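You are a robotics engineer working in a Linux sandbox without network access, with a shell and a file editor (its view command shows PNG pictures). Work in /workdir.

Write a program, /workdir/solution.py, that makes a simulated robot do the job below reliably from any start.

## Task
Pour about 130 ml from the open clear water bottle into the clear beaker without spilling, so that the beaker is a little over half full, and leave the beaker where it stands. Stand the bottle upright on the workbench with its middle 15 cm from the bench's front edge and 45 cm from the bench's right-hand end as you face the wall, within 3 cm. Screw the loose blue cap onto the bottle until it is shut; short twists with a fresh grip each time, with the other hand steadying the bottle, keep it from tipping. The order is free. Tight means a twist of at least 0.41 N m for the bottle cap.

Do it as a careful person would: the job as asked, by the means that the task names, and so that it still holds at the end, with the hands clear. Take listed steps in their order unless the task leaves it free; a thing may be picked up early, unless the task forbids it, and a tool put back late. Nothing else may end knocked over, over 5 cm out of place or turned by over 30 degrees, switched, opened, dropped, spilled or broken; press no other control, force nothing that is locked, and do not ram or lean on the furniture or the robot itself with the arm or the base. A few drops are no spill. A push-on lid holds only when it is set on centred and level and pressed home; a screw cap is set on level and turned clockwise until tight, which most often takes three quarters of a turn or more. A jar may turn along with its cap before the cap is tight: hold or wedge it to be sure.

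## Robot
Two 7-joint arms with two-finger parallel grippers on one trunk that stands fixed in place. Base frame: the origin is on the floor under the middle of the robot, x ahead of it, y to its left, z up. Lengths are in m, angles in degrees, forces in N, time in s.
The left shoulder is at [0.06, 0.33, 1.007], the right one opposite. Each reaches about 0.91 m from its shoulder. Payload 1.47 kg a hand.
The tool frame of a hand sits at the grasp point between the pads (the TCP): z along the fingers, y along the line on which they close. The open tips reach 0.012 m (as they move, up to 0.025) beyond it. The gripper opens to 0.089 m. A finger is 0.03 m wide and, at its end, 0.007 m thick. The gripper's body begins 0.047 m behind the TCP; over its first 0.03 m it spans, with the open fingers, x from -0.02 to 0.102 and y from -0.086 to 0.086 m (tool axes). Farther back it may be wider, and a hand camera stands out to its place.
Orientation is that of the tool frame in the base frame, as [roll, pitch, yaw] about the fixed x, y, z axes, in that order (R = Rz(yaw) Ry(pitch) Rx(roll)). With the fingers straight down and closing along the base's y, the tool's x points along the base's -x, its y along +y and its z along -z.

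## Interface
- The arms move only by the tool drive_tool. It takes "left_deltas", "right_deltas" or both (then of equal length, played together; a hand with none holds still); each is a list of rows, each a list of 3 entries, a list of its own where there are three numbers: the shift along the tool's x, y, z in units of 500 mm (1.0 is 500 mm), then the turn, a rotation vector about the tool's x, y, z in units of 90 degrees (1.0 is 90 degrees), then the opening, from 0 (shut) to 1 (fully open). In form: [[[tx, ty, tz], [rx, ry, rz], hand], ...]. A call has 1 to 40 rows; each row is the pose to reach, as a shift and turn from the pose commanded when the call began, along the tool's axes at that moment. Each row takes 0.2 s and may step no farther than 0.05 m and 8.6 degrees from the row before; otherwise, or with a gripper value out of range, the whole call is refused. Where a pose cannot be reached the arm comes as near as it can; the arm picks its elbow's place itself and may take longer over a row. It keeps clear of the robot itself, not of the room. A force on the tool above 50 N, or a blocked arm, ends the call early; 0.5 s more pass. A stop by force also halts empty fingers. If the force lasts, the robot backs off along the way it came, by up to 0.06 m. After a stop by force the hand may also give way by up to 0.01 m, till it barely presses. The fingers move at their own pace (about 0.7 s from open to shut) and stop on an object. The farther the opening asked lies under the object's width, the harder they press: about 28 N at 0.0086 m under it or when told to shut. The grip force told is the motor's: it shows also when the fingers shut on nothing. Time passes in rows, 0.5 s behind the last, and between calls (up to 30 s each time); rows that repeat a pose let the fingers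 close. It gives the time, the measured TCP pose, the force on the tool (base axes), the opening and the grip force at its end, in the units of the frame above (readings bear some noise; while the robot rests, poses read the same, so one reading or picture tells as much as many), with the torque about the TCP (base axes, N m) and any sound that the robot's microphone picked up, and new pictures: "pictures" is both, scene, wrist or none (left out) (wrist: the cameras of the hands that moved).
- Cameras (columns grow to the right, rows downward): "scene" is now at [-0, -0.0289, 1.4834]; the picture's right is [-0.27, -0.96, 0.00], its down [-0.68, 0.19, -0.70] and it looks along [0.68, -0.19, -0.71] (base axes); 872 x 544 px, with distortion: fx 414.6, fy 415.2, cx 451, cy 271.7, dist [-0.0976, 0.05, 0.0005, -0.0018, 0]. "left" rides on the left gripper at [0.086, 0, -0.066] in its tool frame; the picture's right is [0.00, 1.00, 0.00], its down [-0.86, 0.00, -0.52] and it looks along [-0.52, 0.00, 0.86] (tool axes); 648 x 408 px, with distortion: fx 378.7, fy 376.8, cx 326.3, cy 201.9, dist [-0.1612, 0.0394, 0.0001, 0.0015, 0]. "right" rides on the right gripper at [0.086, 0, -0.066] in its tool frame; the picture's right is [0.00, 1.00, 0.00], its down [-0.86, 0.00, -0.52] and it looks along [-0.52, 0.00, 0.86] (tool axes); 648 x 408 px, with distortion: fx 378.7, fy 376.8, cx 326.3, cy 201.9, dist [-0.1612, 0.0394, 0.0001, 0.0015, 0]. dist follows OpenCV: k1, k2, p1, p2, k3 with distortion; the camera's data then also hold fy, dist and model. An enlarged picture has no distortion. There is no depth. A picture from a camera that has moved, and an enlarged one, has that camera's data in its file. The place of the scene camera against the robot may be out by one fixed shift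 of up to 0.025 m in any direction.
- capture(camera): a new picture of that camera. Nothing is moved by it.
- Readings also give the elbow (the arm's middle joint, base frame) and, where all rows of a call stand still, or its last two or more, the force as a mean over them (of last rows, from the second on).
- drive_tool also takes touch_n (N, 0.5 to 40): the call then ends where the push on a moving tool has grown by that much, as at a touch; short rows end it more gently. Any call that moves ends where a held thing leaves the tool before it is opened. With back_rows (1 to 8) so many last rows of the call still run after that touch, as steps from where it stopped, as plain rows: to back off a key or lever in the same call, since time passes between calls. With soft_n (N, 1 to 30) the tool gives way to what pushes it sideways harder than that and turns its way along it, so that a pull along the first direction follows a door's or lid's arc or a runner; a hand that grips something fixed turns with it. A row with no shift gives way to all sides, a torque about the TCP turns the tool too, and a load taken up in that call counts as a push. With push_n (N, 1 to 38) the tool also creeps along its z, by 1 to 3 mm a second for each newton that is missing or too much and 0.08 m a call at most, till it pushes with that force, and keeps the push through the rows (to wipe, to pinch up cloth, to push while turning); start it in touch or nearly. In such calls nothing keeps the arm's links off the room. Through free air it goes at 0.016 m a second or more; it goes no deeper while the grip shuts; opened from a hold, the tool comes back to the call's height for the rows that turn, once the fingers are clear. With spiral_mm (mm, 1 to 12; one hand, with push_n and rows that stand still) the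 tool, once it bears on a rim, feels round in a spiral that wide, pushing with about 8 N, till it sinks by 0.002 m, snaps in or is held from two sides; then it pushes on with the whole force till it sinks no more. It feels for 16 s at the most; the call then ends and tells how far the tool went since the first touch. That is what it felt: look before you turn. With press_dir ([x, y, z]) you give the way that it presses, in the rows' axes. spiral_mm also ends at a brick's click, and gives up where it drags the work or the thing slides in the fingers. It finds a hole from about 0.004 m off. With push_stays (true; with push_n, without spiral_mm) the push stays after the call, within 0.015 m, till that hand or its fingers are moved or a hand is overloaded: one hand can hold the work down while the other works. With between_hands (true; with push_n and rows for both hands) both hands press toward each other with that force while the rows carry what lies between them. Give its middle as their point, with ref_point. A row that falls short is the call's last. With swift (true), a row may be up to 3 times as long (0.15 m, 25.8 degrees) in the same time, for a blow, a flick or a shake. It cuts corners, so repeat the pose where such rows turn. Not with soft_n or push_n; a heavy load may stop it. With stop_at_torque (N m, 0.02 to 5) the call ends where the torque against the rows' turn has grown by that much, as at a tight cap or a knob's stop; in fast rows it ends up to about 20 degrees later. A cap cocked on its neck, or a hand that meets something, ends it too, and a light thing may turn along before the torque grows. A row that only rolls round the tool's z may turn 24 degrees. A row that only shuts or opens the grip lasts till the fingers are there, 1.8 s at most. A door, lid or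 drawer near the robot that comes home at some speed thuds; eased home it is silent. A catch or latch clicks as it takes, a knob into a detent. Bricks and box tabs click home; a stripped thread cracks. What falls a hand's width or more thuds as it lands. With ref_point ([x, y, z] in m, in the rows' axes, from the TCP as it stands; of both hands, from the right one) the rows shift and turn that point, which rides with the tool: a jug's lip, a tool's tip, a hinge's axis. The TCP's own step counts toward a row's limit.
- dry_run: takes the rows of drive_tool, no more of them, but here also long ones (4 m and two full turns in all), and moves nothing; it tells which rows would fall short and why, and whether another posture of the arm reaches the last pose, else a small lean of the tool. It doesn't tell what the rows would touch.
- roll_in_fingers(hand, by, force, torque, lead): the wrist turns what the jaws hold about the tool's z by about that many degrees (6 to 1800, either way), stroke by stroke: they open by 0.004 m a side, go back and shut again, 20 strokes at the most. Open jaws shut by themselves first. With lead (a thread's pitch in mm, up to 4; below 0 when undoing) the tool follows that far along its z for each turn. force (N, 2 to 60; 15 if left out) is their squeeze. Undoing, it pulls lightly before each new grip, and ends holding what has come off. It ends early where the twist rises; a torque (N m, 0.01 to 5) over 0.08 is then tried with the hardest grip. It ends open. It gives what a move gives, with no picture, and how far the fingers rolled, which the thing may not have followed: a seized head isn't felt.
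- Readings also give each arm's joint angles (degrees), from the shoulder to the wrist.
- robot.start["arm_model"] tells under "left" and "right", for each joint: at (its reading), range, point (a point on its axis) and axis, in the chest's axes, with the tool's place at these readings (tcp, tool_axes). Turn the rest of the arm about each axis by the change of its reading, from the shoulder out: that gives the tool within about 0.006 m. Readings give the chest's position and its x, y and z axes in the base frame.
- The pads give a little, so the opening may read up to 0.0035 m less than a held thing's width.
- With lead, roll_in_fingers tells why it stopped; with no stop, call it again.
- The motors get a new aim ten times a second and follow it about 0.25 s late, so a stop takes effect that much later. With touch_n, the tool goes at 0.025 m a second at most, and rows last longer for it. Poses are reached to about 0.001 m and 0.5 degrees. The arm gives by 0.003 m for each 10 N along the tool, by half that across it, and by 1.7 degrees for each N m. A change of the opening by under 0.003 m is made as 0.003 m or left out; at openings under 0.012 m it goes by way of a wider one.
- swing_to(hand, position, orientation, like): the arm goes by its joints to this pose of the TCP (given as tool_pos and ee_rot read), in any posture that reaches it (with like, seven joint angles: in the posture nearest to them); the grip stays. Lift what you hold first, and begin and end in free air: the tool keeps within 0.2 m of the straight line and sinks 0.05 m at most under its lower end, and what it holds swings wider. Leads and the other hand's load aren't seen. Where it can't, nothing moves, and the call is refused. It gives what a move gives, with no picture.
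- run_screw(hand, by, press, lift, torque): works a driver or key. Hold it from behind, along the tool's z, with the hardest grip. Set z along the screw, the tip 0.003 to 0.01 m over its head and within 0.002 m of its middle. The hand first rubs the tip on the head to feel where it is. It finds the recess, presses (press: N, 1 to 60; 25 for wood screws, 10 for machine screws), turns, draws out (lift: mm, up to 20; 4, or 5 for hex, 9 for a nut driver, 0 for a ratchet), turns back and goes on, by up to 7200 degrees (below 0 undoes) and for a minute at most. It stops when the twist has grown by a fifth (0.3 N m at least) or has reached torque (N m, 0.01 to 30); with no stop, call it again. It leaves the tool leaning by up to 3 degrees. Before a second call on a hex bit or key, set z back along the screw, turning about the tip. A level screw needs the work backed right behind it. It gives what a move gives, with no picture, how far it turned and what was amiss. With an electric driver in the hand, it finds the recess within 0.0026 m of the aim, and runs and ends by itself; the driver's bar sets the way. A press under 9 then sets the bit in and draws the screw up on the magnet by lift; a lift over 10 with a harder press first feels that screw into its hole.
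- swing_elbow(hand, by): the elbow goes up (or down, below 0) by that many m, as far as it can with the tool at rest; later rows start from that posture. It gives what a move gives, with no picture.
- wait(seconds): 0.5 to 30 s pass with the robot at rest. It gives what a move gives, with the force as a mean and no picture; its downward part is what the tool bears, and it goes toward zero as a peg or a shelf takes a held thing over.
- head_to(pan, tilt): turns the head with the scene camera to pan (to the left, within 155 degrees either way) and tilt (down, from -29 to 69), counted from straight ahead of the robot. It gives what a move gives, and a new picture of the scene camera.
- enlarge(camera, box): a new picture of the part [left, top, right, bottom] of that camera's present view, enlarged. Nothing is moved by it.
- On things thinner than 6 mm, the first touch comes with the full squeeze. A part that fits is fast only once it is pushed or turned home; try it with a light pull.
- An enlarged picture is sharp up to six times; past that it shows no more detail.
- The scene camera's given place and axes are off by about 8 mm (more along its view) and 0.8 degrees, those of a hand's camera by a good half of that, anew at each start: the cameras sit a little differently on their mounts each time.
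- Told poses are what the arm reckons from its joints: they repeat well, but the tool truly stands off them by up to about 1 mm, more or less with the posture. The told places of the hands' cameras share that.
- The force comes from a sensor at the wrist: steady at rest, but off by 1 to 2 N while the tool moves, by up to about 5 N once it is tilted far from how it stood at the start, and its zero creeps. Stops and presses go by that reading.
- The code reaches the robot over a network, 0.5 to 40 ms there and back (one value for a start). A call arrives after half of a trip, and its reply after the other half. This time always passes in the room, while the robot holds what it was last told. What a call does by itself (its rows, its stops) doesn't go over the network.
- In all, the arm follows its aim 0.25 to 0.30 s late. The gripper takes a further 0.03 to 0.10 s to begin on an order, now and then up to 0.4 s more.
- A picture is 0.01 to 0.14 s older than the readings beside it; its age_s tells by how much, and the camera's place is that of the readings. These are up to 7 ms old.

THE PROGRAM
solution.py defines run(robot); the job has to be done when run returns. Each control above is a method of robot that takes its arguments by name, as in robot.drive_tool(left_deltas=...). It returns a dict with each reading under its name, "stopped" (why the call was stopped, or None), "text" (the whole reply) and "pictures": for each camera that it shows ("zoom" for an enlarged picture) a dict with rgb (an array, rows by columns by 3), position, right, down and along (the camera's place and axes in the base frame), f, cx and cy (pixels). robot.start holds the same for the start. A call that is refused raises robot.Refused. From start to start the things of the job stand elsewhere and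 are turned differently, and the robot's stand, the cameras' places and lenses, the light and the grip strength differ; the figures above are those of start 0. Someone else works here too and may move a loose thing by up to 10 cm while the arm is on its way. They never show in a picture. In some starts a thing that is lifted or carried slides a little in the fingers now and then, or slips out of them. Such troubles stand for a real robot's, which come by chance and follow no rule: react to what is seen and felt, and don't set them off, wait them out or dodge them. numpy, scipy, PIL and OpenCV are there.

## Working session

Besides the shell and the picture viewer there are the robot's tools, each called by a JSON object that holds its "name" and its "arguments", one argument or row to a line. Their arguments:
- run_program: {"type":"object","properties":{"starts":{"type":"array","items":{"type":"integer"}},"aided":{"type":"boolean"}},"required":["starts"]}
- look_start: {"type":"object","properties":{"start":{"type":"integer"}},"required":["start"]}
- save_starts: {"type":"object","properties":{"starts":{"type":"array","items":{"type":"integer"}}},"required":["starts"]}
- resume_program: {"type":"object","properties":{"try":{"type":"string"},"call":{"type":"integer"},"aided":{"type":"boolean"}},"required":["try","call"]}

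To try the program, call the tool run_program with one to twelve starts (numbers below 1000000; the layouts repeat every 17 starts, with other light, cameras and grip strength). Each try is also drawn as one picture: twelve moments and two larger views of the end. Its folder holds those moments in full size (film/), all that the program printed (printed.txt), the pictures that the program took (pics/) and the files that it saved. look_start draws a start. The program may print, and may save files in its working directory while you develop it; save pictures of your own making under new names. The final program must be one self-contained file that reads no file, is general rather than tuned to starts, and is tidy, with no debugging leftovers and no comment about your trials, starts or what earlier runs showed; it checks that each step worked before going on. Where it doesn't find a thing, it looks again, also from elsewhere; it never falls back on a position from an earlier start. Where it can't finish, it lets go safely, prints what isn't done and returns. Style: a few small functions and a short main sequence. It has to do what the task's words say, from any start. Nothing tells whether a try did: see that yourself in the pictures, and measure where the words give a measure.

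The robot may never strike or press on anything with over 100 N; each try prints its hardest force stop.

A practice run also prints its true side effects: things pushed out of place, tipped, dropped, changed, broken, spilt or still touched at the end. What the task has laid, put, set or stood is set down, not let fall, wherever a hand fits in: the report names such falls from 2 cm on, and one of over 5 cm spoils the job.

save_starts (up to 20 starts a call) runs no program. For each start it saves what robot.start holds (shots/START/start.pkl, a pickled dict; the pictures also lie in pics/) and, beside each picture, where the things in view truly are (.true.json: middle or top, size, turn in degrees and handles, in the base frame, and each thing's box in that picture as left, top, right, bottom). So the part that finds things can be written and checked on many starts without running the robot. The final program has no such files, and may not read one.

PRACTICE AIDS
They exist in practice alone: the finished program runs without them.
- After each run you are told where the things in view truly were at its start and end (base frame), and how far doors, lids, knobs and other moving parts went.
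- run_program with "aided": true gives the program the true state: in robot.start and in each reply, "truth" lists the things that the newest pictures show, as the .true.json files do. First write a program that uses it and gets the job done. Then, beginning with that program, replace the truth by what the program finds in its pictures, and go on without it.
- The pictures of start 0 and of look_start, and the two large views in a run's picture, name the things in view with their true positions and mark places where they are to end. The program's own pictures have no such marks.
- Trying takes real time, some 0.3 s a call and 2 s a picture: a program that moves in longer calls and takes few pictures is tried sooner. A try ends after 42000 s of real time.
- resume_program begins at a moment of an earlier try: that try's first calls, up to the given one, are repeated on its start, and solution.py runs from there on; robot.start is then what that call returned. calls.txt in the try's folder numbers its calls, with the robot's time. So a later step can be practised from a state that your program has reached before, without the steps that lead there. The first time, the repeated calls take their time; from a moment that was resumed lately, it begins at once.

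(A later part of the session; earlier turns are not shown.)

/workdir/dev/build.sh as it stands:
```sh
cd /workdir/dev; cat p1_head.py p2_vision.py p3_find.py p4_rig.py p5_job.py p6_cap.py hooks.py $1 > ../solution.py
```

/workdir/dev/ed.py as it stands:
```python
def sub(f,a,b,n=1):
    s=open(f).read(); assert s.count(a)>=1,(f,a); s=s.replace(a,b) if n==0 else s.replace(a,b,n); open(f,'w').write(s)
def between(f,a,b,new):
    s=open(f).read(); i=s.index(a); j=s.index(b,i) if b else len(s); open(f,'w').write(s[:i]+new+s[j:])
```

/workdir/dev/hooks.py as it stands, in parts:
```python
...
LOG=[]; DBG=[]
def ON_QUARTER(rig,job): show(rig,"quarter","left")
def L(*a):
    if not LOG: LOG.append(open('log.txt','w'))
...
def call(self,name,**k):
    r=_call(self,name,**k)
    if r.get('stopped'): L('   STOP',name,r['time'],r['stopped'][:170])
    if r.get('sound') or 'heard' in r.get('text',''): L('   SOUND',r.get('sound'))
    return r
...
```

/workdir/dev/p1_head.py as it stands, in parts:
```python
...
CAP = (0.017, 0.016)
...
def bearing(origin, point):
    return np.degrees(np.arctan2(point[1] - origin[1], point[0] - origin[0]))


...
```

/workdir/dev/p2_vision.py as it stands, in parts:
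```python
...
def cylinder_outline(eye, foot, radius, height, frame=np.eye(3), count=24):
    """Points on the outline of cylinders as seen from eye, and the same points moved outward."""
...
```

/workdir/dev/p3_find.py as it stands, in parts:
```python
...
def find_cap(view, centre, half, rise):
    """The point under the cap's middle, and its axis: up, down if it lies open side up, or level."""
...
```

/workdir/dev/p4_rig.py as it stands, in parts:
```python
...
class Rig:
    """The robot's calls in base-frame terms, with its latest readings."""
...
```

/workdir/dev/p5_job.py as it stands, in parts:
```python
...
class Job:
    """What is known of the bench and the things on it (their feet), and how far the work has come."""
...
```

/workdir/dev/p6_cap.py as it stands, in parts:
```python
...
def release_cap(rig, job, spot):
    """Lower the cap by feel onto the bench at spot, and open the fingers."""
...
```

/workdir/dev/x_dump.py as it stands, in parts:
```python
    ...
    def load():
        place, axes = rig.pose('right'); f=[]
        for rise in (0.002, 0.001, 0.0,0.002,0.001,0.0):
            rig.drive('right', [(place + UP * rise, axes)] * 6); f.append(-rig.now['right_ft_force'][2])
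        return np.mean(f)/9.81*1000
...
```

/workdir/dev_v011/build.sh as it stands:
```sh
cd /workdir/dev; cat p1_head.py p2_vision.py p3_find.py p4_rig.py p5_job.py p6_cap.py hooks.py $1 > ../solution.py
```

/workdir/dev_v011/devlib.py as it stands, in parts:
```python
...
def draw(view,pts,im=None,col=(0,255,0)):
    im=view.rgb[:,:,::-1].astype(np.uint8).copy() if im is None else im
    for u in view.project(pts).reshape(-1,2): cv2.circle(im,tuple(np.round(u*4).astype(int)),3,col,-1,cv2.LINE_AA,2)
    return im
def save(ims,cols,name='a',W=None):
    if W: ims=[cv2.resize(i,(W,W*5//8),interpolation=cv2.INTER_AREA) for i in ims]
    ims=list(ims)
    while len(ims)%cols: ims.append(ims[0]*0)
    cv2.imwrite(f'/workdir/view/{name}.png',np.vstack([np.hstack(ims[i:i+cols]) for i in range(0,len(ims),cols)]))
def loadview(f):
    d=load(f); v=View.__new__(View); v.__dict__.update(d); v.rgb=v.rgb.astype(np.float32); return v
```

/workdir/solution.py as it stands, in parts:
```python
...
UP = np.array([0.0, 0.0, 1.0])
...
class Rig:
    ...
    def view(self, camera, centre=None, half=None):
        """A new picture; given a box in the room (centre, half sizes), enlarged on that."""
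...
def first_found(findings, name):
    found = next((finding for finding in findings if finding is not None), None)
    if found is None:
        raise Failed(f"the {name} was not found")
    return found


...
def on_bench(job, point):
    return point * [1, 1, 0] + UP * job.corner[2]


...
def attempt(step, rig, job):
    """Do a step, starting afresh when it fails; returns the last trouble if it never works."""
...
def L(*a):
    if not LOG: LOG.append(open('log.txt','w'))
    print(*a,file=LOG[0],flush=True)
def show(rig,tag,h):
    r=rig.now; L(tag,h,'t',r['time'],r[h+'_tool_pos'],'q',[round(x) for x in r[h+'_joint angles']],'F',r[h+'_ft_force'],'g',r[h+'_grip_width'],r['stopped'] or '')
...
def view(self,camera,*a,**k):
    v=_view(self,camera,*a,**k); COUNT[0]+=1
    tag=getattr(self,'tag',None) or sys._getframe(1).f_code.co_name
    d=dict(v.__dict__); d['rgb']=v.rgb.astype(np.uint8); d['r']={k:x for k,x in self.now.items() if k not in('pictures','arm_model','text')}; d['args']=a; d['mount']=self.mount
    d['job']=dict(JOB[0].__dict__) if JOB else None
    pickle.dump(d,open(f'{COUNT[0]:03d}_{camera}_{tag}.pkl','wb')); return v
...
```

```bash
cd /workdir/dev; cat p6_cap.py; cat x_dump.py; cat devlib.py; ls ../runs ../runs/012_start48 | head -150
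```

```text
# ---------------------------------------------------------------- the cap

def look_at_cap(rig, job, axes):
    """Look again from above, and from closer; the cap's axis, or None if it is not where it was."""
    for back, height in ((0.05, 0.14), (0.0, 0.06)):
        move_left(rig, job.cap - back * heading(bearing(SHOULDER["left"], job.cap)) + UP * height, axes)
        seen = find_cap(rig.view("left"), job.cap, 0.12, 0.001)
        if seen is None:
            rest(rig, "left")
            job.cap = search_cap(rig, job)
            return None
        job.cap, moved = on_bench(job, seen[0]), apart(seen[0], job.cap)
        if moved > 0.02:
            return None
    return seen[1]


def grip_cap(rig, job, place, axes):
    """Come down from above onto the cap, and lift it a little."""
    rig.opening["left"] = 0.7
    move_left(rig, place + UP * 0.03, axes, 0.08)
    rig.move("left", place, speed=0.05)
    rig.grip("left", 0.0)
    if not 0.029 < rig.width("left") < 0.038:
        raise Failed("the cap was not between the fingers")
    job.holding.add("cap")
    rig.shift("left", UP * 0.025, 0.06)


def release_cap(rig, job, spot):
    """Lower the cap by feel onto the bench at spot, and open the fingers."""
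    rig.lower("left", spot[2] + 0.012, 3)
    job.cap = spot
    job.holding.discard("cap")
    rig.grip("left", 0.7)
    rig.shift("left", UP * 0.025, 0.06)


def turn_cap_over(rig, job, quarters):
    """Roll the cap over by quarter turns about the line on which the fingers close."""
    start, end = downward(TURNING_YAW, 25), downward(TURNING_YAW, -60)
    for height, hold in [(CAP[1] / 2, [0.001, 0, 0.02]), (CAP[0], [-0.007, 0, 0.018])][-quarters:]:
        grip_cap(rig, job, job.cap + UP * height - start @ hold, start)
        rig.move("left", job.cap + UP * 0.03 - end @ hold, end)
        release_cap(rig, job, job.cap)
        ON_QUARTER(rig,job)
    rig.move("left", job.cap + UP * 0.08, downward(TURNING_YAW))


def take_cap(rig, job):
    """Grip the cap from straight above, once it lies within reach and open side down."""
    for _ in range(7):
        near = left_reaches(rig, job.cap + UP * 0.06, downward(-80))
        axes = downward(-80) if near else downward(bearing(SHOULDER["left"], job.cap) - 30, 22)
        rig.opening["left"] = 1.0
        axis = look_at_cap(rig, job, axes)
        if axis is None:
            continue
        if not axis[2]:
            axes = downward((bearing([0, 0], axis) + 60) % 180 - 240)
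        grip_cap(rig, job, job.cap + UP * (0.008 if near else 0.01) - axes[:, 2] * (CAP_GRIP - 0.008), axes)
        if near and axis[2] > 0:
            return
        spot, turning = waiting_place(job), near or not axis[2]
        move_left(rig, rig.pose("left")[0] + spot - job.cap, downward(TURNING_YAW) if turning else axes, 0.12)
        release_cap(rig, job, spot)
        if turning:
            turn_cap_over(rig, job, 2 if axis[2] else 1)
    raise Failed("the cap could not be picked up")


def waiting_place(job):
    """Where the cap waits for the bottle: to its left, as far onto the bench as the arm allows."""
    spot = work_spot(job) + 0.25 * job.along
    return spot + np.clip(0.6 - apart(spot, SHOULDER["left"]), 0, 0.08) * np.cross(job.along, UP)


def cap_in_hand(rig, view):
    """The foot of the cap in the left hand, in the base frame."""
    place, axes = rig.pose("left")
    slides = np.mgrid[-0.012:0.0121:0.001, 0:1, -0.004:0.0121:0.001].reshape(3, -1).T @ axes.T
    return first_found([find_held(view, place - UP * CAP_GRIP, np.eye(3), CAP, slides)], "cap in the hand")


def look_at_neck(rig, job):
    """Hover over the bottle with the left hand, and see exactly where its neck is."""
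    rig.move("left", job.bottle + UP * (BOTTLE_HEIGHT + CAP_GRIP + 0.04), downward(-120), 0.12)
    view = rig.view("left")
    foot = find_bottle(view, job.bottle, 0.02, 0.001, job.capped)
    job.bottle = on_bench(job, first_found([foot], "bottle's neck"))
    return view


def seat_cap(rig, job):
    """Line the cap up with the bottle's collar by eye, and set it onto the neck by feel."""
    rig.move("left", waiting_place(job) + UP * (BOTTLE_HEIGHT + CAP_GRIP + 0.035), speed=0.06)
    for _ in range(3):
        view = look_at_neck(rig, job)
        hold = rig.pose("left")[0] - cap_in_hand(rig, view)
        mouth = job.bottle + hold + UP * BOTTLE_HEIGHT
        rig.move("left", mouth + UP * 0.006, speed=0.04)
        rig.lower("left", mouth[2] - 0.016, 3)
        L('hold',hold,'bottle',job.bottle,'depth',mouth[2]-rig.pose('left')[0][2]); show(rig,'touch','left')
        if mouth[2] - rig.pose("left")[0][2] < 0.006:
            rig.drive("left", [rig.pose("left")] * 3, push_n=5, spiral_mm=3)
            L('spiral',[l for l in rig.now['text'].split('\n') if 'first touch' in l],mouth[2]-rig.pose('left')[0][2]); show(rig,'spiral','left')
        if mouth[2] - rig.pose("left")[0][2] >= 0.006:
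            job.holding.discard("cap")
            job.capped, job.twisted = True, 0.0
            return
        rig.shift("left", UP * 0.02, 0.04)
    raise Failed("the cap did not go onto the neck")


def screw_cap(rig, job):
    """Twist the seated cap on, with a fresh grip for each stroke; take it off if it jams or only spins."""
    rig.grip("left", 0.55)
    rig.move("left", job.bottle + UP * (BOTTLE_HEIGHT + 0.018), speed=0.03)
    reply = rig.call("roll_in_fingers", hand="left", by=900, force=15, torque=TWIST, lead=3)
    job.twisted += abs(float(reply["fingers rolled"]))
    L('rolled',reply["fingers rolled"],reply['strokes'],reply['stopped']); show(rig,'rolled','left')
    if "torque" in (reply["stopped"] or "") and job.twisted > LEAST_TURN:
        return
    rig.call("roll_in_fingers", hand="left", by=-450, force=15, torque=2 * TWIST, lead=-3)
    L('undone',rig.now['text'][:300]); show(rig,'undone','left')
    rig.grip("left", 0.0)
    if rig.drive("left", [(rig.pose("left")[0] + UP * rise, rig.pose("left")[1]) for rise in (0.005, 0.01, 0.015, 0.02)],
                 touch_n=4) is None:
        job.capped = False
        job.holding.add("cap")
    raise Failed("the cap did not run onto its thread")


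def cap_bottle(rig, job):
    if "bottle" not in job.holding:
        take_bottle(rig, job)
    if not job.capped:
        if apart(rig.pose("right")[0], job.cap) < 0.17:
            carry(rig, job, *beside_beaker(job))
        take_cap(rig, job)
        rig.move("left", waiting_place(job) + UP * (CAP_GRIP + 0.025), speed=0.12)
    move_bottle(rig, job, work_spot(job))
    regrip(rig, job, LOW_GRIP)
    if job.capped:
        look_at_neck(rig, job)
    else:
        seat_cap(rig, job)
    screw_cap(rig, job)
    rig.grip("left", 1.0)
    rig.shift("left", UP * 0.03, 0.06)
    look_at_neck(rig, job)
    rest(rig, "left")


# ---------------------------------------------------------------- the whole job

def stand_bottle(rig, job):
    goal = job.place(GOAL_FROM_FRONT, GOAL_FROM_END)
    for _ in range(3):
        if "bottle" not in job.holding:
            take_bottle(rig, job)
        move_bottle(rig, job, goal)
        release_bottle(rig, job)
        look_at_bottle(rig, job, bearing([0, 0], rig.pose("right")[1][:, 2]), 0.11, 0.19)
        if apart(job.bottle, goal) < 0.012:
            rest(rig, "right")
            return
    raise Failed("the bottle does not stand at its place")


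def put_down_cap(rig, job):
    """Return a held cap to the bench."""
    if "cap" in job.holding and 0.025 < rig.width("left") < 0.04:
        place, spot = rig.pose("left")[0], waiting_place(job)
        if apart(place, job.bottle) < 0.03:
            rig.shift("left", UP * 0.025, 0.04)
        rig.move("left", spot + UP * (rig.pose("left")[0][2] - spot[2]), speed=0.12)
        rig.move("left", spot + UP * (CAP_GRIP + 0.025), speed=0.1)
        release_cap(rig, job, spot)
    rig.grip("left", 1.0)


def put_down_bottle(rig, job):
    """Stand a held bottle on the bench, also one that has slipped and hangs by its neck."""
    rig.call("wait", seconds=1)
    if 0.02 < rig.width("right") < 0.075:
        if rig.width("right") < 0.05:
            job.ring = np.zeros(3)
        place, axes = rig.pose("right")
        inside = min((place - job.corner) @ side for side in (job.along, np.cross(job.along, UP))) > 0.04
        free = inside and room(job, place, bearing([0, 0], axes[:, 2]), 0.0) > 0.025
        if not free and apart(place, job.bottle) > 0.015:
            carry(rig, job, work_spot(job), easy_yaw(work_spot(job)))
        set_down(rig, job)
    if rig.opening["right"] < 1:
        release_bottle(rig, job)


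def let_go(rig, job):
    """Stop any pouring, put down what the hands hold and bring them to rest."""
    troubles = (Failed, rig.robot.Refused)
    with suppress(*troubles):
        if rig.opening["right"] < 1 and rig.pose("right")[1][2, 0] < 0.99:
            right_bottle(rig, job)
    with suppress(*troubles):
        put_down_cap(rig, job)
        rest(rig, "left")
        if "cap" in job.holding:
            job.holding.discard("cap")
            job.cap = search_cap(rig, job)
    with suppress(*troubles):
        put_down_bottle(rig, job)
        rest(rig, "right")


def attempt(step, rig, job):
    """Do a step, starting afresh when it fails; returns the last trouble if it never works."""
    for _ in range(5):
        try:
            return step(rig, job)
        except (Failed, rig.robot.Refused) as trouble:
            reason = str(trouble)
            L('ATTEMPT FAILED',step.__name__,reason)
            if step is not survey:
                let_go(rig, job)
    return reason


def run(robot):
    rig, job = Rig(robot), Job()
    steps = [(survey, "finding the things"), (pour, "pouring the water"),
             (cap_bottle, "capping the bottle"), (stand_bottle, "standing the bottle at its place")]
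    for done, (step, _) in enumerate(steps):
        reason = attempt(step, rig, job)
        if reason:
            print(f"Stopped, as {reason}. Not done: {', '.join(name for _, name in steps[done:])}.")
            return
    print(f"Done: about {job.poured:.0f} ml poured, the cap tight and the bottle at its place.")

def L(*a): print(*a)
def show(*a): pass
DBG=[]
def run(robot):
    robot.start.setdefault('pictures',{})
    rig=Rig(robot); print(rig.pose('right')[0])
    foot=np.array(BEAKER_AT); yaw=easy_yaw(foot)
    def load():
        place, axes = rig.pose('right'); f=[]
        for rise in (0.002, 0.001, 0.0,0.002,0.001,0.0):
            rig.drive('right', [(place + UP * rise, axes)] * 6); f.append(-rig.now['right_ft_force'][2])
        return np.mean(f)/9.81*1000
    rig.move('right',foot+UP*.15-.08*heading(yaw),sideways(yaw))
    rig.move('right',foot+UP*.09); t0=load()
    rig.move('right',foot+UP*.07); rig.grip('right',0); rig.shift('right',UP*.02,.05); w1=load()
    rig.move('right',foot+UP*.15+[0,-.05,0],speed=.06)
    rig.move('right',rig.pose('right')[0],sideways(yaw,135)); rig.call('wait',seconds=4)
    rig.move('right',foot+UP*.15,sideways(yaw)); rig.move('right',foot+UP*.09); w2=load()
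    rig.lower('right',.91,3); rig.grip('right',1); rig.move('right',foot+UP*.09); t1=load()
    print('grams: tare %.1f full %.1f empty %.1f tare %.1f -> water %.1f'%(t0,w1,w2,t1,(w1-t0)-(w2-t1)))
import sys,glob,pickle,os,time
src=''.join(open(f).read() for f in sorted(glob.glob('/workdir/dev/p[0-9]_*.py')))
exec(compile(src,'sol','exec'))
np.set_printoptions(precision=2,suppress=True,linewidth=220)
def load(f): return pickle.load(open(f,'rb'))
def toolpose(r,h): return np.array(r[h+'_tool_pos']),Rotation.from_euler('xyz',r[h+'_ee_rot'],degrees=True).as_matrix()
def handview(c,h,mount):
    p,_=toolpose(c['r'],h); R=np.c_[c['right'],c['down'],c['along']]@CAMERA_AXES.T
    return View(c,p+R@mount[0],R@mount[1])
def plain(c): return View(c,np.array(c['position']),np.c_[c['right'],c['down'],c['along']])
def draw(view,pts,im=None,col=(0,255,0)):
    im=view.rgb[:,:,::-1].astype(np.uint8).copy() if im is None else im
    for u in view.project(pts).reshape(-1,2): cv2.circle(im,tuple(np.round(u*4).astype(int)),3,col,-1,cv2.LINE_AA,2)
    return im
def save(ims,cols,name='a',W=None):
    if W: ims=[cv2.resize(i,(W,W*5//8),interpolation=cv2.INTER_AREA) for i in ims]
    ims=list(ims)
    while len(ims)%cols: ims.append(ims[0]*0)
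    cv2.imwrite(f'/workdir/view/{name}.png',np.vstack([np.hstack(ims[i:i+cols]) for i in range(0,len(ims),cols)]))
def loadview(f):
    d=load(f); v=View.__new__(View); v.__dict__.update(d); v.rgb=v.rgb.astype(np.float32); return v
../runs:
002_start0
003_start3
004_start3
005_start21
005_start25
005_start29
006_start17
006_start18
006_start21
006_start22
006_start23
006_start24
006_start25
006_start28
006_start31
007_start18
007_start21
007_start25
008_start20
008_start25
009_start20
009_start25
010_start20
011_start17
011_start18
011_start20
011_start21
011_start22
011_start24
012_start35
012_start38
012_start41
012_start43
012_start47
012_start48
013_start41

../runs/012_start48:
001_scene_from_head.pkl
002_scene_findings.pkl
003_scene_findings.pkl
004_scene_findings.pkl
005_scene_findings.pkl
006_right_from_hand.pkl
007_right_look_at_bottle.pkl
008_right_look_at_bottle.pkl
009_left_beaker_view.pkl
010_right_check_hold.pkl
011_right_check_hold.pkl
012_right_check_hold.pkl
013_left_beaker_view.pkl
014_right_check_hold.pkl
015_left_beaker_view.pkl
016_right_check_hold.pkl
017_left_beaker_view.pkl
018_right_check_hold.pkl
019_left_beaker_view.pkl
020_right_check_hold.pkl
021_left_beaker_view.pkl
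022_right_check_hold.pkl
023_left_beaker_view.pkl
024_right_check_hold.pkl
025_left_beaker_view.pkl
026_right_check_hold.pkl
027_left_beaker_view.pkl
028_right_check_hold.pkl
029_left_beaker_view.pkl
030_right_check_hold.pkl
031_left_beaker_view.pkl
032_right_check_hold.pkl
033_left_beaker_view.pkl
034_right_check_hold.pkl
035_left_beaker_view.pkl
036_right_check_hold.pkl
037_left_beaker_view.pkl
038_right_check_hold.pkl
039_left_beaker_view.pkl
040_right_check_hold.pkl
041_left_beaker_view.pkl
042_right_check_hold.pkl
043_left_beaker_view.pkl
044_right_check_hold.pkl
045_left_beaker_view.pkl
046_right_check_hold.pkl
047_left_beaker_view.pkl
048_left_beaker_view.pkl
049_left_look_at_cap.pkl
050_left_look_at_cap.pkl
051_scene_findings.pkl
052_scene_findings.pkl
053_right_look_at_bottle.pkl
054_right_look_at_bottle.pkl
055_left_look_at_cap.pkl
056_left_look_at_cap.pkl
057_left_look_at_neck.pkl
058_left_look_at_neck.pkl
059_left_look_at_neck.pkl
060_right_look_at_bottle.pkl
061_right_look_at_bottle.pkl
062_left_look_at_cap.pkl
063_left_look_at_cap.pkl
064_left_look_at_neck.pkl
065_left_look_at_neck.pkl
066_left_look_at_neck.pkl
067_right_look_at_bottle.pkl
068_right_look_at_bottle.pkl
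069_left_look_at_cap.pkl
070_left_look_at_cap.pkl
071_scene_findings.pkl
072_scene_findings.pkl
073_left_findings.pkl
074_left_findings.pkl
075_right_look_at_bottle.pkl
076_right_look_at_bottle.pkl
077_left_look_at_cap.pkl
078_scene_findings.pkl
079_scene_findings.pkl
080_left_findings.pkl
081_left_findings.pkl
082_left_look_at_cap.pkl
083_scene_findings.pkl
084_scene_findings.pkl
085_left_look_at_cap.pkl
086_left_look_at_cap.pkl
087_left_look_at_neck.pkl
088_left_look_at_neck.pkl
089_right_look_at_bottle.pkl
090_scene_end.pkl
calls.txt
film
film.png
log.txt
pics
printed.txt
solution.py
```

```bash
cd /workdir/runs/012_start48; sed -n 112,140p calls.txt | cut -c1-160; grep -n "" log.txt | sed -n '/#48/,/#57/p' | cut -c1-200
```

```text
112 131.0 s drive_tool
113 132.1 s drive_tool
114 133.7 s drive_tool
115 139.2 s drive_tool
116 140.8 s drive_tool
117 142.4 s drive_tool
118 145.1 s drive_tool
119 145.1 s enlarge
120 145.2 s enlarge
121 146.9 s wait
122 147.8 s drive_tool
123 149.2 s drive_tool
124 151.3 s drive_tool
125 153.0 s drive_tool
126 156.7 s drive_tool
127 160.2 s drive_tool
128 160.2 s capture
129 160.7 s dry_run
130 162.2 s drive_tool
131 162.2 s capture
132 164.6 s drive_tool
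133 165.9 s drive_tool
134 170.2 s drive_tool
135 175.9 s drive_tool
136 175.9 s dry_run
137 179.1 s drive_tool
138 179.1 s capture
139 180.6 s drive_tool
140 180.6 s capture
85:#48 read_beaker 130.390 0.263 129.609 131.109 
86:#49 find_cap [641.8 279.4 848.1]  
87:#50 find_cap [641.1 278.7 848.9]  
88:#50 take_cap None   t112.1 [640.7 278.4 906.8] q[-2, 25, 8, 94, -4, 61, 108] g0.0335
89:#50 carry None   t120.8 [ 550.2  202.  1091.4] q[35, 22, 23, 103, -133, 49, 135] g0.0616
90:   STOP drive_tool 128.8 stopped in row 28 (right hand): the force on the tool changed by as much as was asked; the commanded pose now lies on the row's line, as far along as the tool got
91:   STOP drive_tool 129.9 stopped in row 3 (right hand): the force on the tool changed by as much as was asked; the commanded pose now lies on the row's line, as far along as the tool got
92:#50 set_down None   t129.9 [550.7 201.8 941.7] q[39, 36, 20, 106, -143, 63, 148] g0.0616
93:#50 regrip None   t133.7 [550.1 202.1 925.3] q[40, 38, 20, 106, -144, 65, 149] g0.0612
94:   STOP drive_tool 140.8 stopped in row 6 (left hand): the held thing left the tool; the commanded pose is now the measured one
95:   SOUND None
96:seat_cap RAISED Failed('the left hand was stopped in row 6 (left hand): the held thing left the tool; the commanded pose is now the measured one')
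97:ATTEMPT FAILED cap_bottle the left hand was stopped in row 6 (left hand): the held thing left the tool; the commanded pose is now the measured one
98:#51 find_cap None  
99:#52 find_cap [611.6 345.9 841.2]  
100:   STOP drive_tool 147.8 stopped in row 2 (right hand): the force on the tool changed by as much as was asked; the commanded pose now lies on the row's line, as far along as the tool got
101:#52 set_down None   t147.8 [550.3 202.2 925.3] q[40, 38, 20, 106, -144, 65, 149] g0.0612
102:#53 find_bottle [551.5 202.6 849. ]  
103:#53 find_beaker None  
104:#54 find_bottle [551.7 203.2 848.7]  
105:#54 find_beaker None  
106:#54 take_bottle None   t165.9 [551.4 202.8 940.2] q[37, 37, 22, 106, -144, 64, 147] g0.0612
107:#54 carry None   t175.9 [ 563.9 -202.  1089.8] q[16, -17, 9, 145, -132, 47, 147] g0.0612
108:#55 find_cap [615.3 339.4 849.3]  
109:#56 find_cap [614.5 338.8 849.4]  
110:#56 take_cap None   t184.8 [614.3 339.1 905.9] q[-5, 19, 5, 103, -2, 58, 100] g0.0331
111:#56 carry None   t192.8 [ 548.6  202.4 1090.4] q[33, 22, 25, 103, -133, 49, 135] g0.0612
112:   STOP drive_tool 199.5 stopped in row 21 (right hand): the force on the tool changed by as much as was asked; the commanded pose now lies on the row's line, as far along as the tool got
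113:   STOP drive_tool 200.6 stopped in row 3 (right hand): the force on the tool changed by as much as was asked; the commanded pose now lies on the row's line, as far along as the tool got
114:#56 set_down None   t200.6 [549.1 202.  961.2] q[37, 34, 22, 106, -143, 62, 146] g0.0612
115:#56 regrip None   t205.0 [548.4 203.3 924.9] q[38, 38, 22, 106, -144, 65, 148] g0.0616
116:#57 find_bottle [551.3 202.5 848.1]  
```

```bash
cd /workdir/dev; python3 - <<'E'
import pickle,numpy as np
d=pickle.load(open('../runs/012_start48/053_right_look_at_bottle.pkl','rb'))
print(d['job']); print(d['mount'])
s=pickle.load(open('../runs/012_start48/052_scene_findings.pkl','rb')); print(s['place'],s['r'].get('head pan, tilt'))
s0=pickle.load(open('../runs/012_start48/001_scene_from_head.pkl','rb')); print(s0['place'])
E
cat > x_resume.py <<'E'

# ---- resume helper
def resumed(robot, pkl, head_error):
    import pickle as pk
    robot.start.setdefault('pictures',{})
    rig, job = Rig(robot), Job()
    d=pk.loads(pkl)
    job.__dict__.update(d['job']); rig.mount=d['mount']; rig.head_error=np.array(head_error)
    for c in ('scene','left','right'):
        rig.lenses[c]=rig.call('capture',camera=c)['pictures'][c]
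    return rig, job
E
```

```text
{'corner': array([ 0.5010546 , -0.28794134,  0.85      ]), 'along': array([-0.00330165,  0.99999455,  0.        ]), 'bottle': array([0.5501, 0.2021, 0.85  ]), 'beaker': array([ 0.58328122, -0.0726341 ,  0.85      ]), 'cap': array([0.61156456, 0.34594711, 0.85      ]), 'ring': array([0.0952, 0.    , 0.    ]), 'holding': set(), 'poured': np.float64(130.39032203166053), 'tilt': np.float64(87.59328556304044), 'last_tilts': [np.float64(88.71958761386317), np.float64(89.27968865992801), np.float64(89.22281127786762), np.float64(89.01655098943377), np.float64(88.68965548713989), np.float64(88.33813969186433), np.float64(88.15297106456232), np.float64(87.81767127649854), np.float64(87.64146289701605)], 'capped': False, 'twisted': 0.0}
{'left': (array([ 0.08109217, -0.00148446, -0.06034671]), array([[ 0.00601263, -0.85482147, -0.51888457],
       [ 0.99996056,  0.00853184, -0.00246841],
       [ 0.00653711, -0.51884926,  0.85483905]])), 'right': (array([ 0.08980734, -0.00137787, -0.06875715]), array([[-0.00483083, -0.85614244, -0.5167145 ],
       [ 0.99996887, -0.00735994,  0.00284584],
       [-0.00623945, -0.51668467,  0.85615134]]))}
[-2.44904333e-04 -1.61833196e-02  1.48970000e+00] [-7.9, 42.0]
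[ 0.007  -0.0152  1.4897]
```

```bash
cd /workdir/dev; cat > mkres.py <<'E'
import sys,pickle,glob,subprocess
run,num,body=sys.argv[1:4]
f=glob.glob(f'/workdir/runs/{run}/{num}_*.pkl')[0]
d=pickle.load(open(f,'rb'))
s0=pickle.load(open(glob.glob(f'/workdir/runs/{run}/001_*.pkl')[0],'rb'))
sc=[g for g in sorted(glob.glob(f'/workdir/runs/{run}/*_scene_*.pkl'))][-1]
he=(s0['place']-pickle.load(open(sc,'rb'))['place']).tolist()
blob=pickle.dumps(dict(job=d['job'],mount=d['mount']),protocol=2)
open('/tmp/x.py','w').write(open('x_resume.py').read()+f'\nBLOB={blob!r}\nHE={he!r}\n'+open(body).read())
subprocess.run(['sh','build.sh','/tmp/x.py'])
print(he)
E
cat > x_flip.py <<'E'
def ON_QUARTER(rig,job):
    show(rig,'quarter','left')
    rig.tag='quarter'
    rig.view('left'); rig.view('scene',job.cap+UP*.02,np.array([.17,.23,.1]))
    rig.tag=None
def run(robot):
    rig,job=resumed(robot,BLOB,HE)
    L(attempt(cap_bottle,rig,job))
    L(attempt(stand_bottle,rig,job))
E
python3 mkres.py 012_start48 053 x_flip.py; python3 -c "import ast;ast.parse(open('/workdir/solution.py').read())"
```

```text
[0.007344904333446156, 0.0009833195743949568, 0.0]
```

{"name": "resume_program", "arguments": {
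  "try": "012_start48",
  "call": 126
}}

```text
start 48: the program ran to its end; ended at 397 s after 129 calls; force stops 0; side effects: none; picture: runs/014_start48/film.png
truly, at the start (base frame, m): water bottle middle [0.612, 0.031, 0.944], turned -126.0 degrees; beaker middle [0.583, -0.072, 0.893], turned 24.0 degrees; workbench middle [0.9, 0.7, 0.425], turned -90.0 degrees
truly, at the end (base frame, m): water bottle middle [0.65, 0.162, 0.944], turned -119.0 degrees; beaker middle [0.583, -0.072, 0.893], turned 24.0 degrees; workbench middle [0.9, 0.7, 0.425], turned -90.0 degrees; bottle cap middle [0.65, 0.162, 1.034], turned -62.0 degrees
truly, parts that move: solder spool turns from 0 (shut) to 360 (open) degrees: -0 at the start, -0 to -0 on the way, -0 at the end; temperature dial turns from -100 (shut) to 100 (open) degrees: 0 at the start, 0 to 0 on the way, 0 at the end; servo tester switch turns from -12 (shut) to 12 (open) degrees: -12 at the start, -12 to -12 on the way, -12 at the end; encoder knob turns from 0 (shut) to 360 (open) degrees: 0 at the start, 0 to 0 on the way, 0 at the end; servo tester dial turns from -90 (shut) to 90 (open) degrees: 0 at the start, 0 to 0 on the way, 0 at the end; station switch turns from -12 (shut) to 12 (open) degrees: -12 at the start, -12 to -12 on the way, -12 at the end
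```

```bash
cd /workdir/runs/014_start48; cut -c1-220 log.txt; cat printed.txt; ls
```

```text
#1 find_bottle [552.3 202.3 849.1]  
#1 find_beaker None 0.034 
#2 find_bottle [552.6 203.2 848.8]  
#2 find_beaker None  
#2 take_bottle None   t166.2 [551.9 202.8 940.4] q[37, 37, 22, 106, -144, 64, 147] g0.0612
#2 carry None   t176.2 [ 563.4 -202.3 1090.1] q[16, -18, 9, 145, -132, 47, 146] g0.0612
#3 find_cap None  
#4 find_cap ([569.8 445.2 841. ] [   -0.    -0. -1000.]) 1.000 
#5 find_cap ([575.2 437.7 848.9] [   -0.    -0. -1000.]) 1.000 
#6 find_cap ([574.6 437.1 849.5] [   -0.    -0. -1000.]) 1.000 
#6 grip_cap None   t192.9 [574.4 437.3 901.2] q[-10, 14, -2, 110, 1, 56, 88] g0.0331
   STOP drive_tool 201.0 stopped in row 17 (left hand): the held thing left the tool; the commanded pose is now the measured one
take_cap RAISED Failed('the left hand was stopped in row 17 (left hand): the held thing left the tool; the commanded pose is now the measured one')
ATTEMPT FAILED cap_bottle the left hand was stopped in row 17 (left hand): the held thing left the tool; the commanded pose is now the measured one
#7 find_cap ([618.7 469.8 839.9] [   -0.    -0. -1000.]) 1.000 
#7 carry None   t222.4 [ 549.1  202.3 1090.8] q[33, 22, 25, 103, -133, 50, 134] g0.0612
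   STOP drive_tool 229.0 stopped in row 21 (right hand): the force on the tool changed by as much as was asked; the commanded pose now lies on the row's line, as far along as the tool got
   STOP drive_tool 230.1 stopped in row 3 (right hand): the force on the tool changed by as much as was asked; the commanded pose now lies on the row's line, as far along as the tool got
#7 set_down None   t230.1 [549.2 201.8 962.3] q[36, 34, 24, 107, -143, 63, 145] g0.0612
#8 find_bottle [551.8 202.6 849.1]  
#8 find_beaker None 0.034 
#9 find_bottle [552.3 203.4 848.8]  
#9 find_beaker None  
#9 take_bottle None   t247.7 [552.1 203.6 940.6] q[35, 38, 25, 106, -145, 65, 146] g0.0612
#10 find_cap ([622.8 460.5 849.1] [   -0.    -0. -1000.]) 1.000 
#11 find_cap ([622.  460.  849.4] [   -0.    -0. -1000.]) 1.000 
#11 grip_cap None   t257.5 [622.4 460.2 901.9] q[-22, 24, 11, 96, -5, 60, 90] g0.0335
   STOP drive_tool 268.8 stopped in row 10 (left hand): the force on the tool changed by as much as was asked; the commanded pose now lies on the row's line, as far along as the tool got
   STOP drive_tool 269.7 stopped in row 2 (left hand): the force on the tool changed by as much as was asked; the commanded pose now lies on the row's line, as far along as the tool got
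#11 release_cap None   t272.1 [629.1 452.3 900.5] q[-46, 31, 42, 94, -22, 63, -73] g0.0623
#11 grip_cap None   t277.9 [631.  444.5 902.2] q[-27, 33, 32, 89, -42, 76, -58] g0.0331
   STOP drive_tool 283.9 stopped in row 6 (left hand): the force on the tool changed by as much as was asked; the commanded pose now lies on the row's line, as far along as the tool got
   STOP drive_tool 284.8 stopped in row 2 (left hand): the force on the tool changed by as much as was asked; the commanded pose now lies on the row's line, as far along as the tool got
#11 release_cap None   t287.2 [623.8 469.9 902.2] q[-75, 57, 60, 90, 13, 68, -107] g0.0623
quarter left t 287.2 [0.6238, 0.4699, 0.9022] q [-75, 57, 60, 90, 13, 68, -107] F [0.2, 0.2, 0.3] g 0.0623 
#13 grip_cap None   t295.7 [631.6 438.4 905.4] q[-26, 33, 32, 88, -41, 76, -57] g0.0331
   STOP drive_tool 302.0 stopped in row 8 (left hand): the force on the tool changed by as much as was asked; the commanded pose now lies on the row's line, as far along as the tool got
   STOP drive_tool 302.9 stopped in row 2 (left hand): the force on the tool changed by as much as was asked; the commanded pose now lies on the row's line, as far along as the tool got
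#13 release_cap None   t305.6 [625.4 463.5 901.3] q[-74, 57, 60, 90, 13, 67, -106] g0.0623
quarter left t 305.6 [0.6254, 0.4635, 0.9013] q [-74, 57, 60, 90, 13, 67, -106] F [0.4, 0.3, 0.3] g 0.0623 
#16 find_cap ([631.1 450.7 848.2] [   0.    0. 1000.]) 1.000 
#17 find_cap ([630.5 449.7 848.7] [   0.    0. 1000.]) 1.000 
#17 grip_cap None   t324.2 [631.6 449.8 901.4] q[-28, 26, 20, 94, -10, 61, 94] g0.0328
#17 take_cap None   t324.2 [631.6 449.8 901.4] q[-28, 26, 20, 94, -10, 61, 94] g0.0328
   STOP drive_tool 326.1 stopped in row 3 (right hand): the force on the tool changed by as much as was asked; the commanded pose now lies on the row's line, as far along as the tool got
#17 set_down None   t326.1 [552.2 203.7 940.5] q[35, 38, 25, 106, -145, 65, 146] g0.0612
#17 regrip None   t329.5 [551.3 203.8 925.1] q[35, 39, 24, 105, -146, 66, 146] g0.0612
#18 find_bottle [552.1 202.3 848.4]  
#18 cap_in_hand [ 550.9  202.6 1076.4] 0.919  t338.9 [ 551.5  203.9 1103.7] q[-13, 7, 30, 87, -4, 87, 77] g0.0328
   STOP drive_tool 342.7 stopped in row 6 (left hand): the force on the tool changed by as much as was asked; the commanded pose now lies on the row's line, as far along as the tool got
   STOP drive_tool 343.7 stopped in row 2 (left hand): the force on the tool changed by as much as was asked; the commanded pose now lies on the row's line, as far along as the tool got
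hold [0.0006 0.0013 0.0273] bottle [0.5521 0.2023 0.85  ] depth 0.010877044777521716
touch left t 343.7 [0.553, 0.2033, 1.0544] q [-13, 7, 29, 95, -3, 79, 77] F [0.6, 0.3, 0.5] g 0.0328 stopped in row 2 (left hand): the force on the tool changed by as much as was asked; the commanded pose now lies on the
#18 seat_cap None   t343.7 [ 553.   203.3 1054.4] q[-13, 7, 29, 95, -3, 79, 77] g0.0328
   STOP roll_in_fingers 372.1 the twist at the wrist rose to the torque asked for
rolled 258.0 4 the twist at the wrist rose to the torque asked for
rolled left t 372.1 [0.5542, 0.2044, 1.0536] q [-6, 6, 22, 96, -3, 78, 47] F [0.1, 0.1, 0.3] g 0.0493 the twist at the wrist rose to the torque asked for
#18 screw_cap None   t372.1 [ 554.2  204.4 1053.6] q[-6, 6, 22, 96, -3, 78, 47] g0.0493
#19 find_bottle [553.  203.1 849.4]  
None
#19 carry None   t383.4 [649.3 161.9 965.7] q[30, 41, 22, 94, -143, 58, 141] g0.0612
   STOP drive_tool 386.9 stopped in row 15 (right hand): the force on the tool changed by as much as was asked; the commanded pose now lies on the row's line, as far along as the tool got
   STOP drive_tool 388.0 stopped in row 2 (right hand): the force on the tool changed by as much as was asked; the commanded pose now lies on the row's line, as far along as the tool got
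#19 set_down None   t388.0 [649.2 162.1 924.9] q[31, 45, 21, 94, -146, 62, 144] g0.0612
#20 find_bottle [650.9 162.6 848.8]  
#20 find_beaker None  
None
001_right_look_at_bottle.pkl
002_right_look_at_bottle.pkl
003_left_look_at_cap.pkl
004_scene_findings.pkl
005_left_look_at_cap.pkl
006_left_look_at_cap.pkl
007_scene_findings.pkl
008_right_look_at_bottle.pkl
009_right_look_at_bottle.pkl
010_left_look_at_cap.pkl
011_left_look_at_cap.pkl
012_left_quarter.pkl
013_scene_quarter.pkl
014_left_quarter.pkl
015_scene_quarter.pkl
016_left_look_at_cap.pkl
017_left_look_at_cap.pkl
018_left_look_at_neck.pkl
019_left_look_at_neck.pkl
020_right_look_at_bottle.pkl
calls.txt
film
film.png
log.txt
pics
printed.txt
solution.py
```

View /workdir/runs/014_start48/film.png

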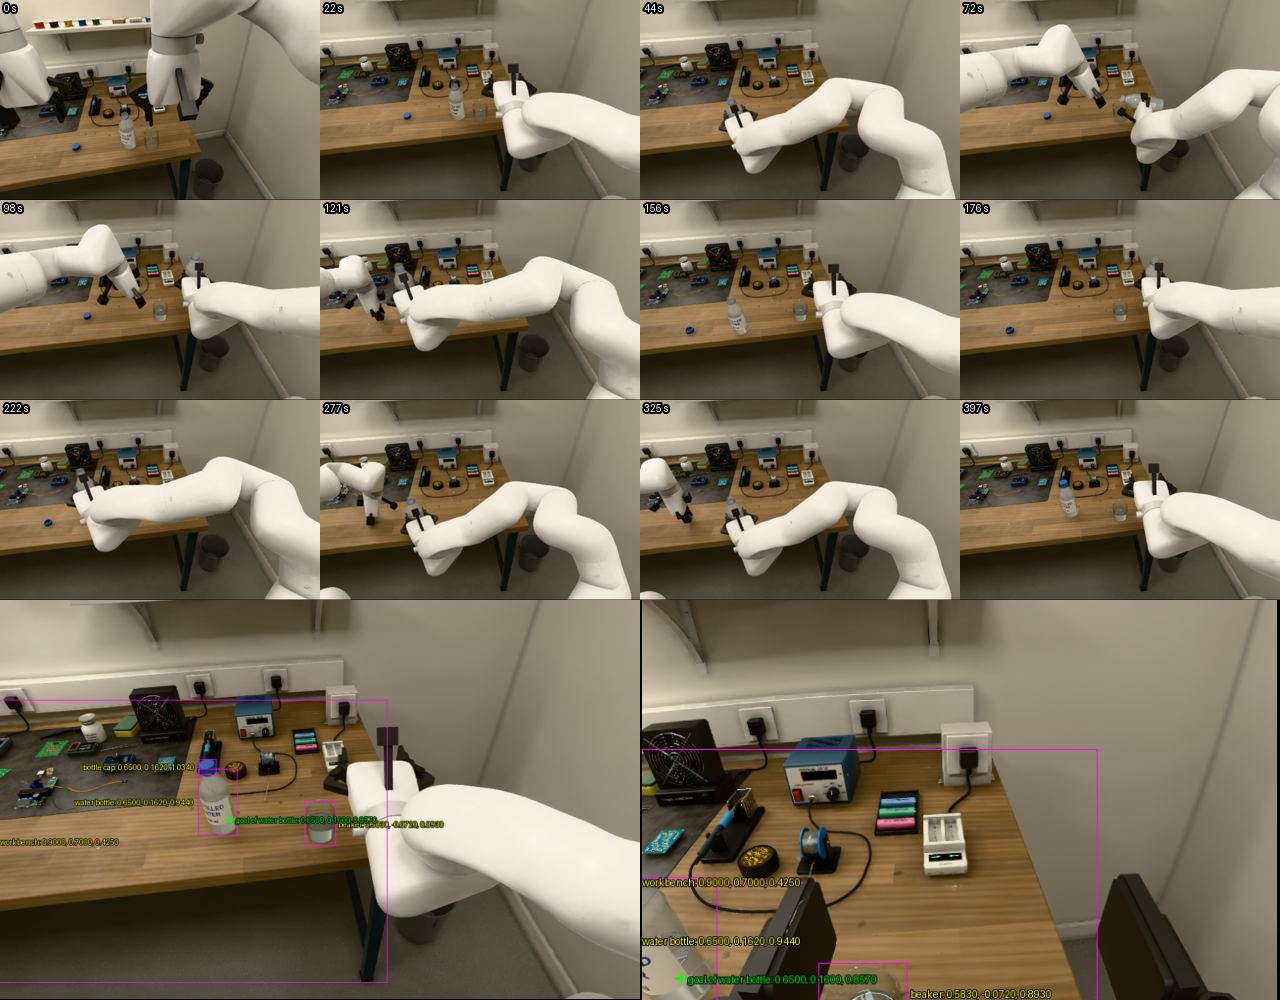

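```bash
cd /workdir/dev; cat > t_side.py <<'E'
from devlib import *
DBG=[]
ims=[]
for f in ['012_left_quarter','013_scene_quarter','014_left_quarter','015_scene_quarter']:
    v=loadview('/workdir/runs/014_start48/'+f+'.pkl'); c=v.job['cap']
    t=time.time()
    r=find_cap(v,c,(0.12,0.12),0.006 if 'scene' in f else 0.001)
    print(f,c,r and (r[0]*1000,r[1],bearing([0,0],r[1])),np.round(DBG,2),time.time()-t); DBG.clear()
    im=v.rgb[:,:,::-1].astype(np.uint8).copy()
    if r:
        foot,axis=r
        if axis[2]: o=cylinder_outline(v.place,foot,*CAP)[0]
        else: o=cylinder_outline(v.place,foot+UP*CAP[0]-axis*CAP[1]/2,*CAP,np.column_stack([UP,np.cross(axis,UP),axis]))[0]
        im=draw(v,o[::3],im)
    ims.append(im)
save(ims,2,W=640)
E
python3 t_side.py
```

```text
Traceback (most recent call last):
  File "/workdir/dev/t_side.py", line 7, in <module>
    r=find_cap(v,c,(0.12,0.12),0.006 if 'scene' in f else 0.001)
  File "sol", line 314, in find_cap
NameError: name 'DBG' is not defined
```

View /workdir/view/a.png

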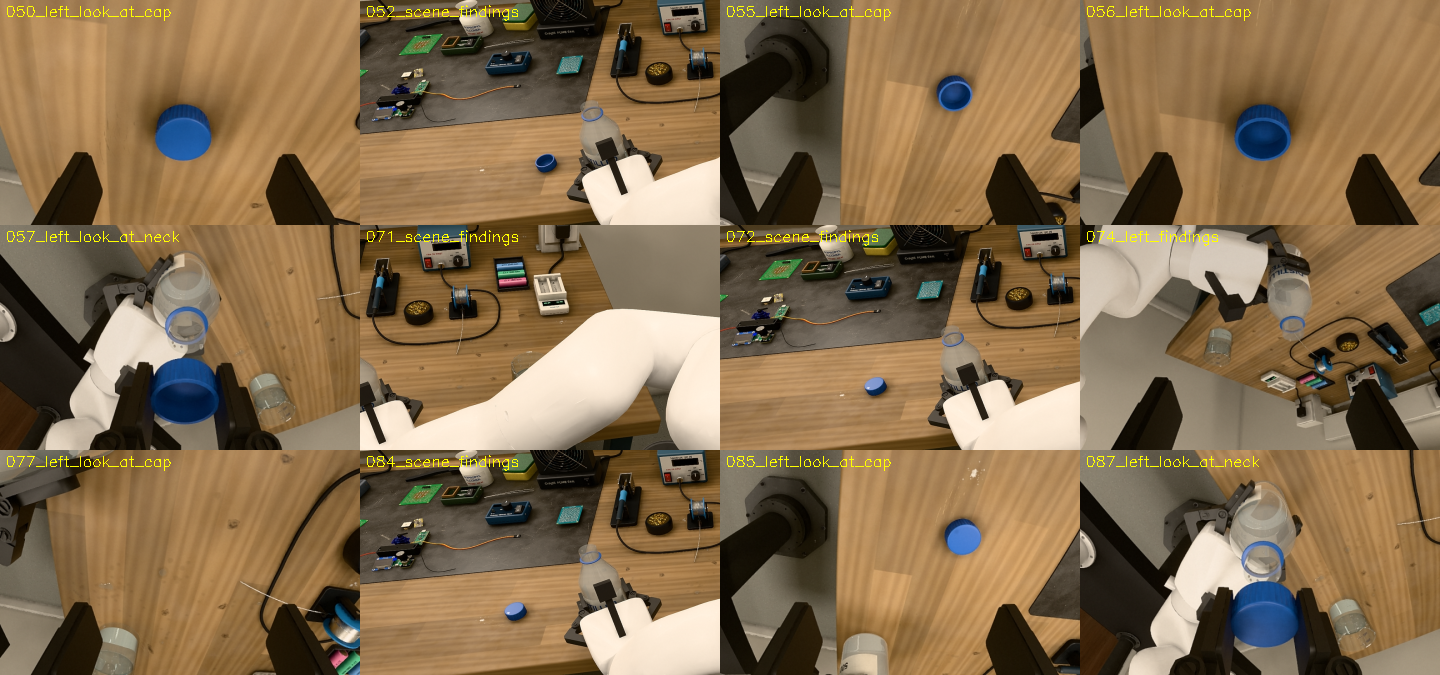

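```bash
cd /workdir/dev; grep -q "^DBG" devlib.py || sed -i 's/^np.set_printoptions/DBG=[]\nnp.set_printoptions/' devlib.py; sed -i '/^DBG=\[\]/d' t_side.py; python3 t_side.py
```

```text
012_left_quarter [0.63 0.45 0.85] (array([623.38, 450.36, 847.63]), array([-0.26,  0.97,  0.  ]), np.float64(105.00000000000001)) [1.] 0.8199820518493652
013_scene_quarter [0.63 0.45 0.85] (array([619.43, 457.56, 840.79]), array([-0.26,  0.97,  0.  ]), np.float64(105.00000000000001)) [0.82] 0.897104024887085
014_left_quarter [0.63 0.45 0.85] (array([630.19, 451.51, 848.17]), array([0., 0., 1.]), np.float64(0.0)) [1.] 0.07708311080932617
015_scene_quarter [0.63 0.45 0.85] None [0.6] 0.8418009281158447
```

View /workdir/view/a.png

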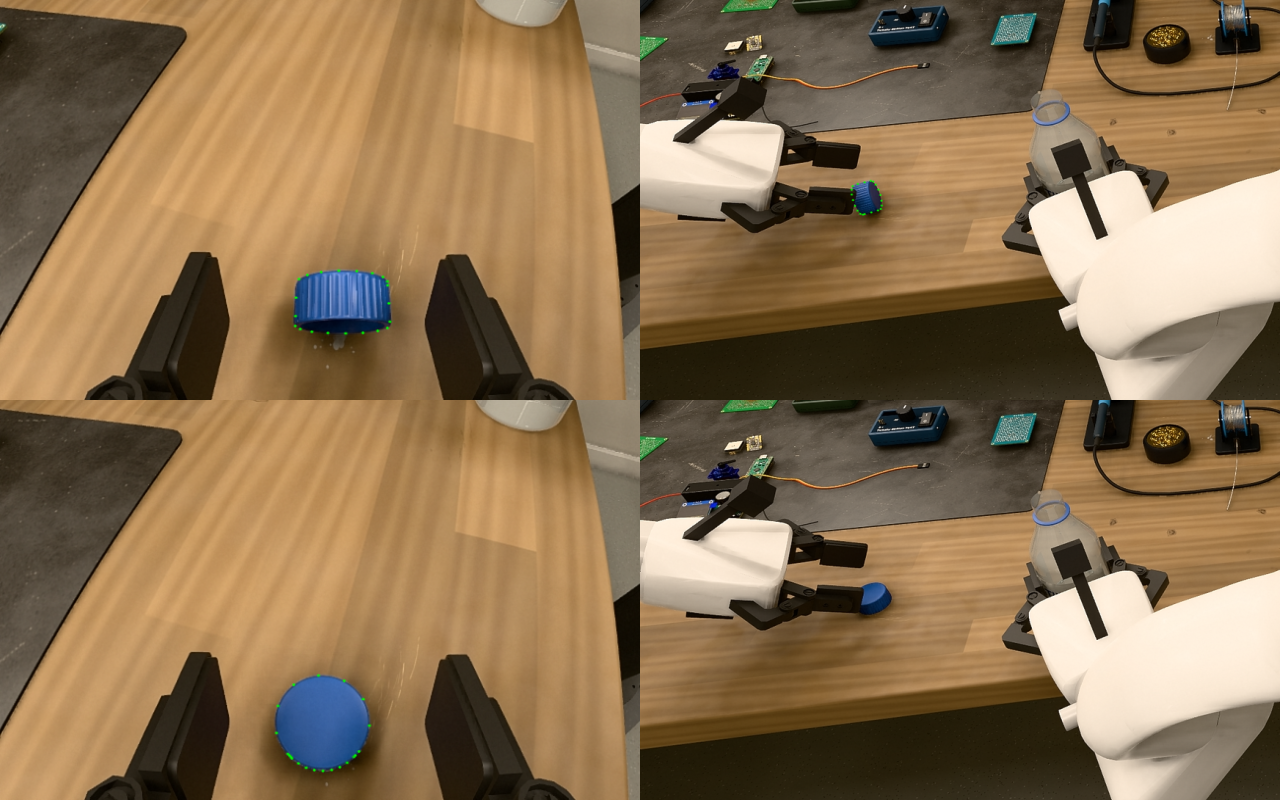

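```bash
cd /workdir/dev; python3 - <<'E'
from ed import *
sub('p6_cap.py','''        release_cap(rig, job, job.cap)
        ON_QUARTER(rig,job)
''','''        release_cap(rig, job, job.cap)
        seen = find_cap(rig.view("left"), job.cap, 0.06, 0.001)
        job.cap = on_bench(job, first_found([seen], "turned cap")[0])
''')
sub('hooks.py','def ON_QUARTER(rig,job): show(rig,"quarter","left")\n','')
E
sh build.sh; python3 -c "import ast;ast.parse(open('/workdir/solution.py').read())"
```

```text
(no output)
```

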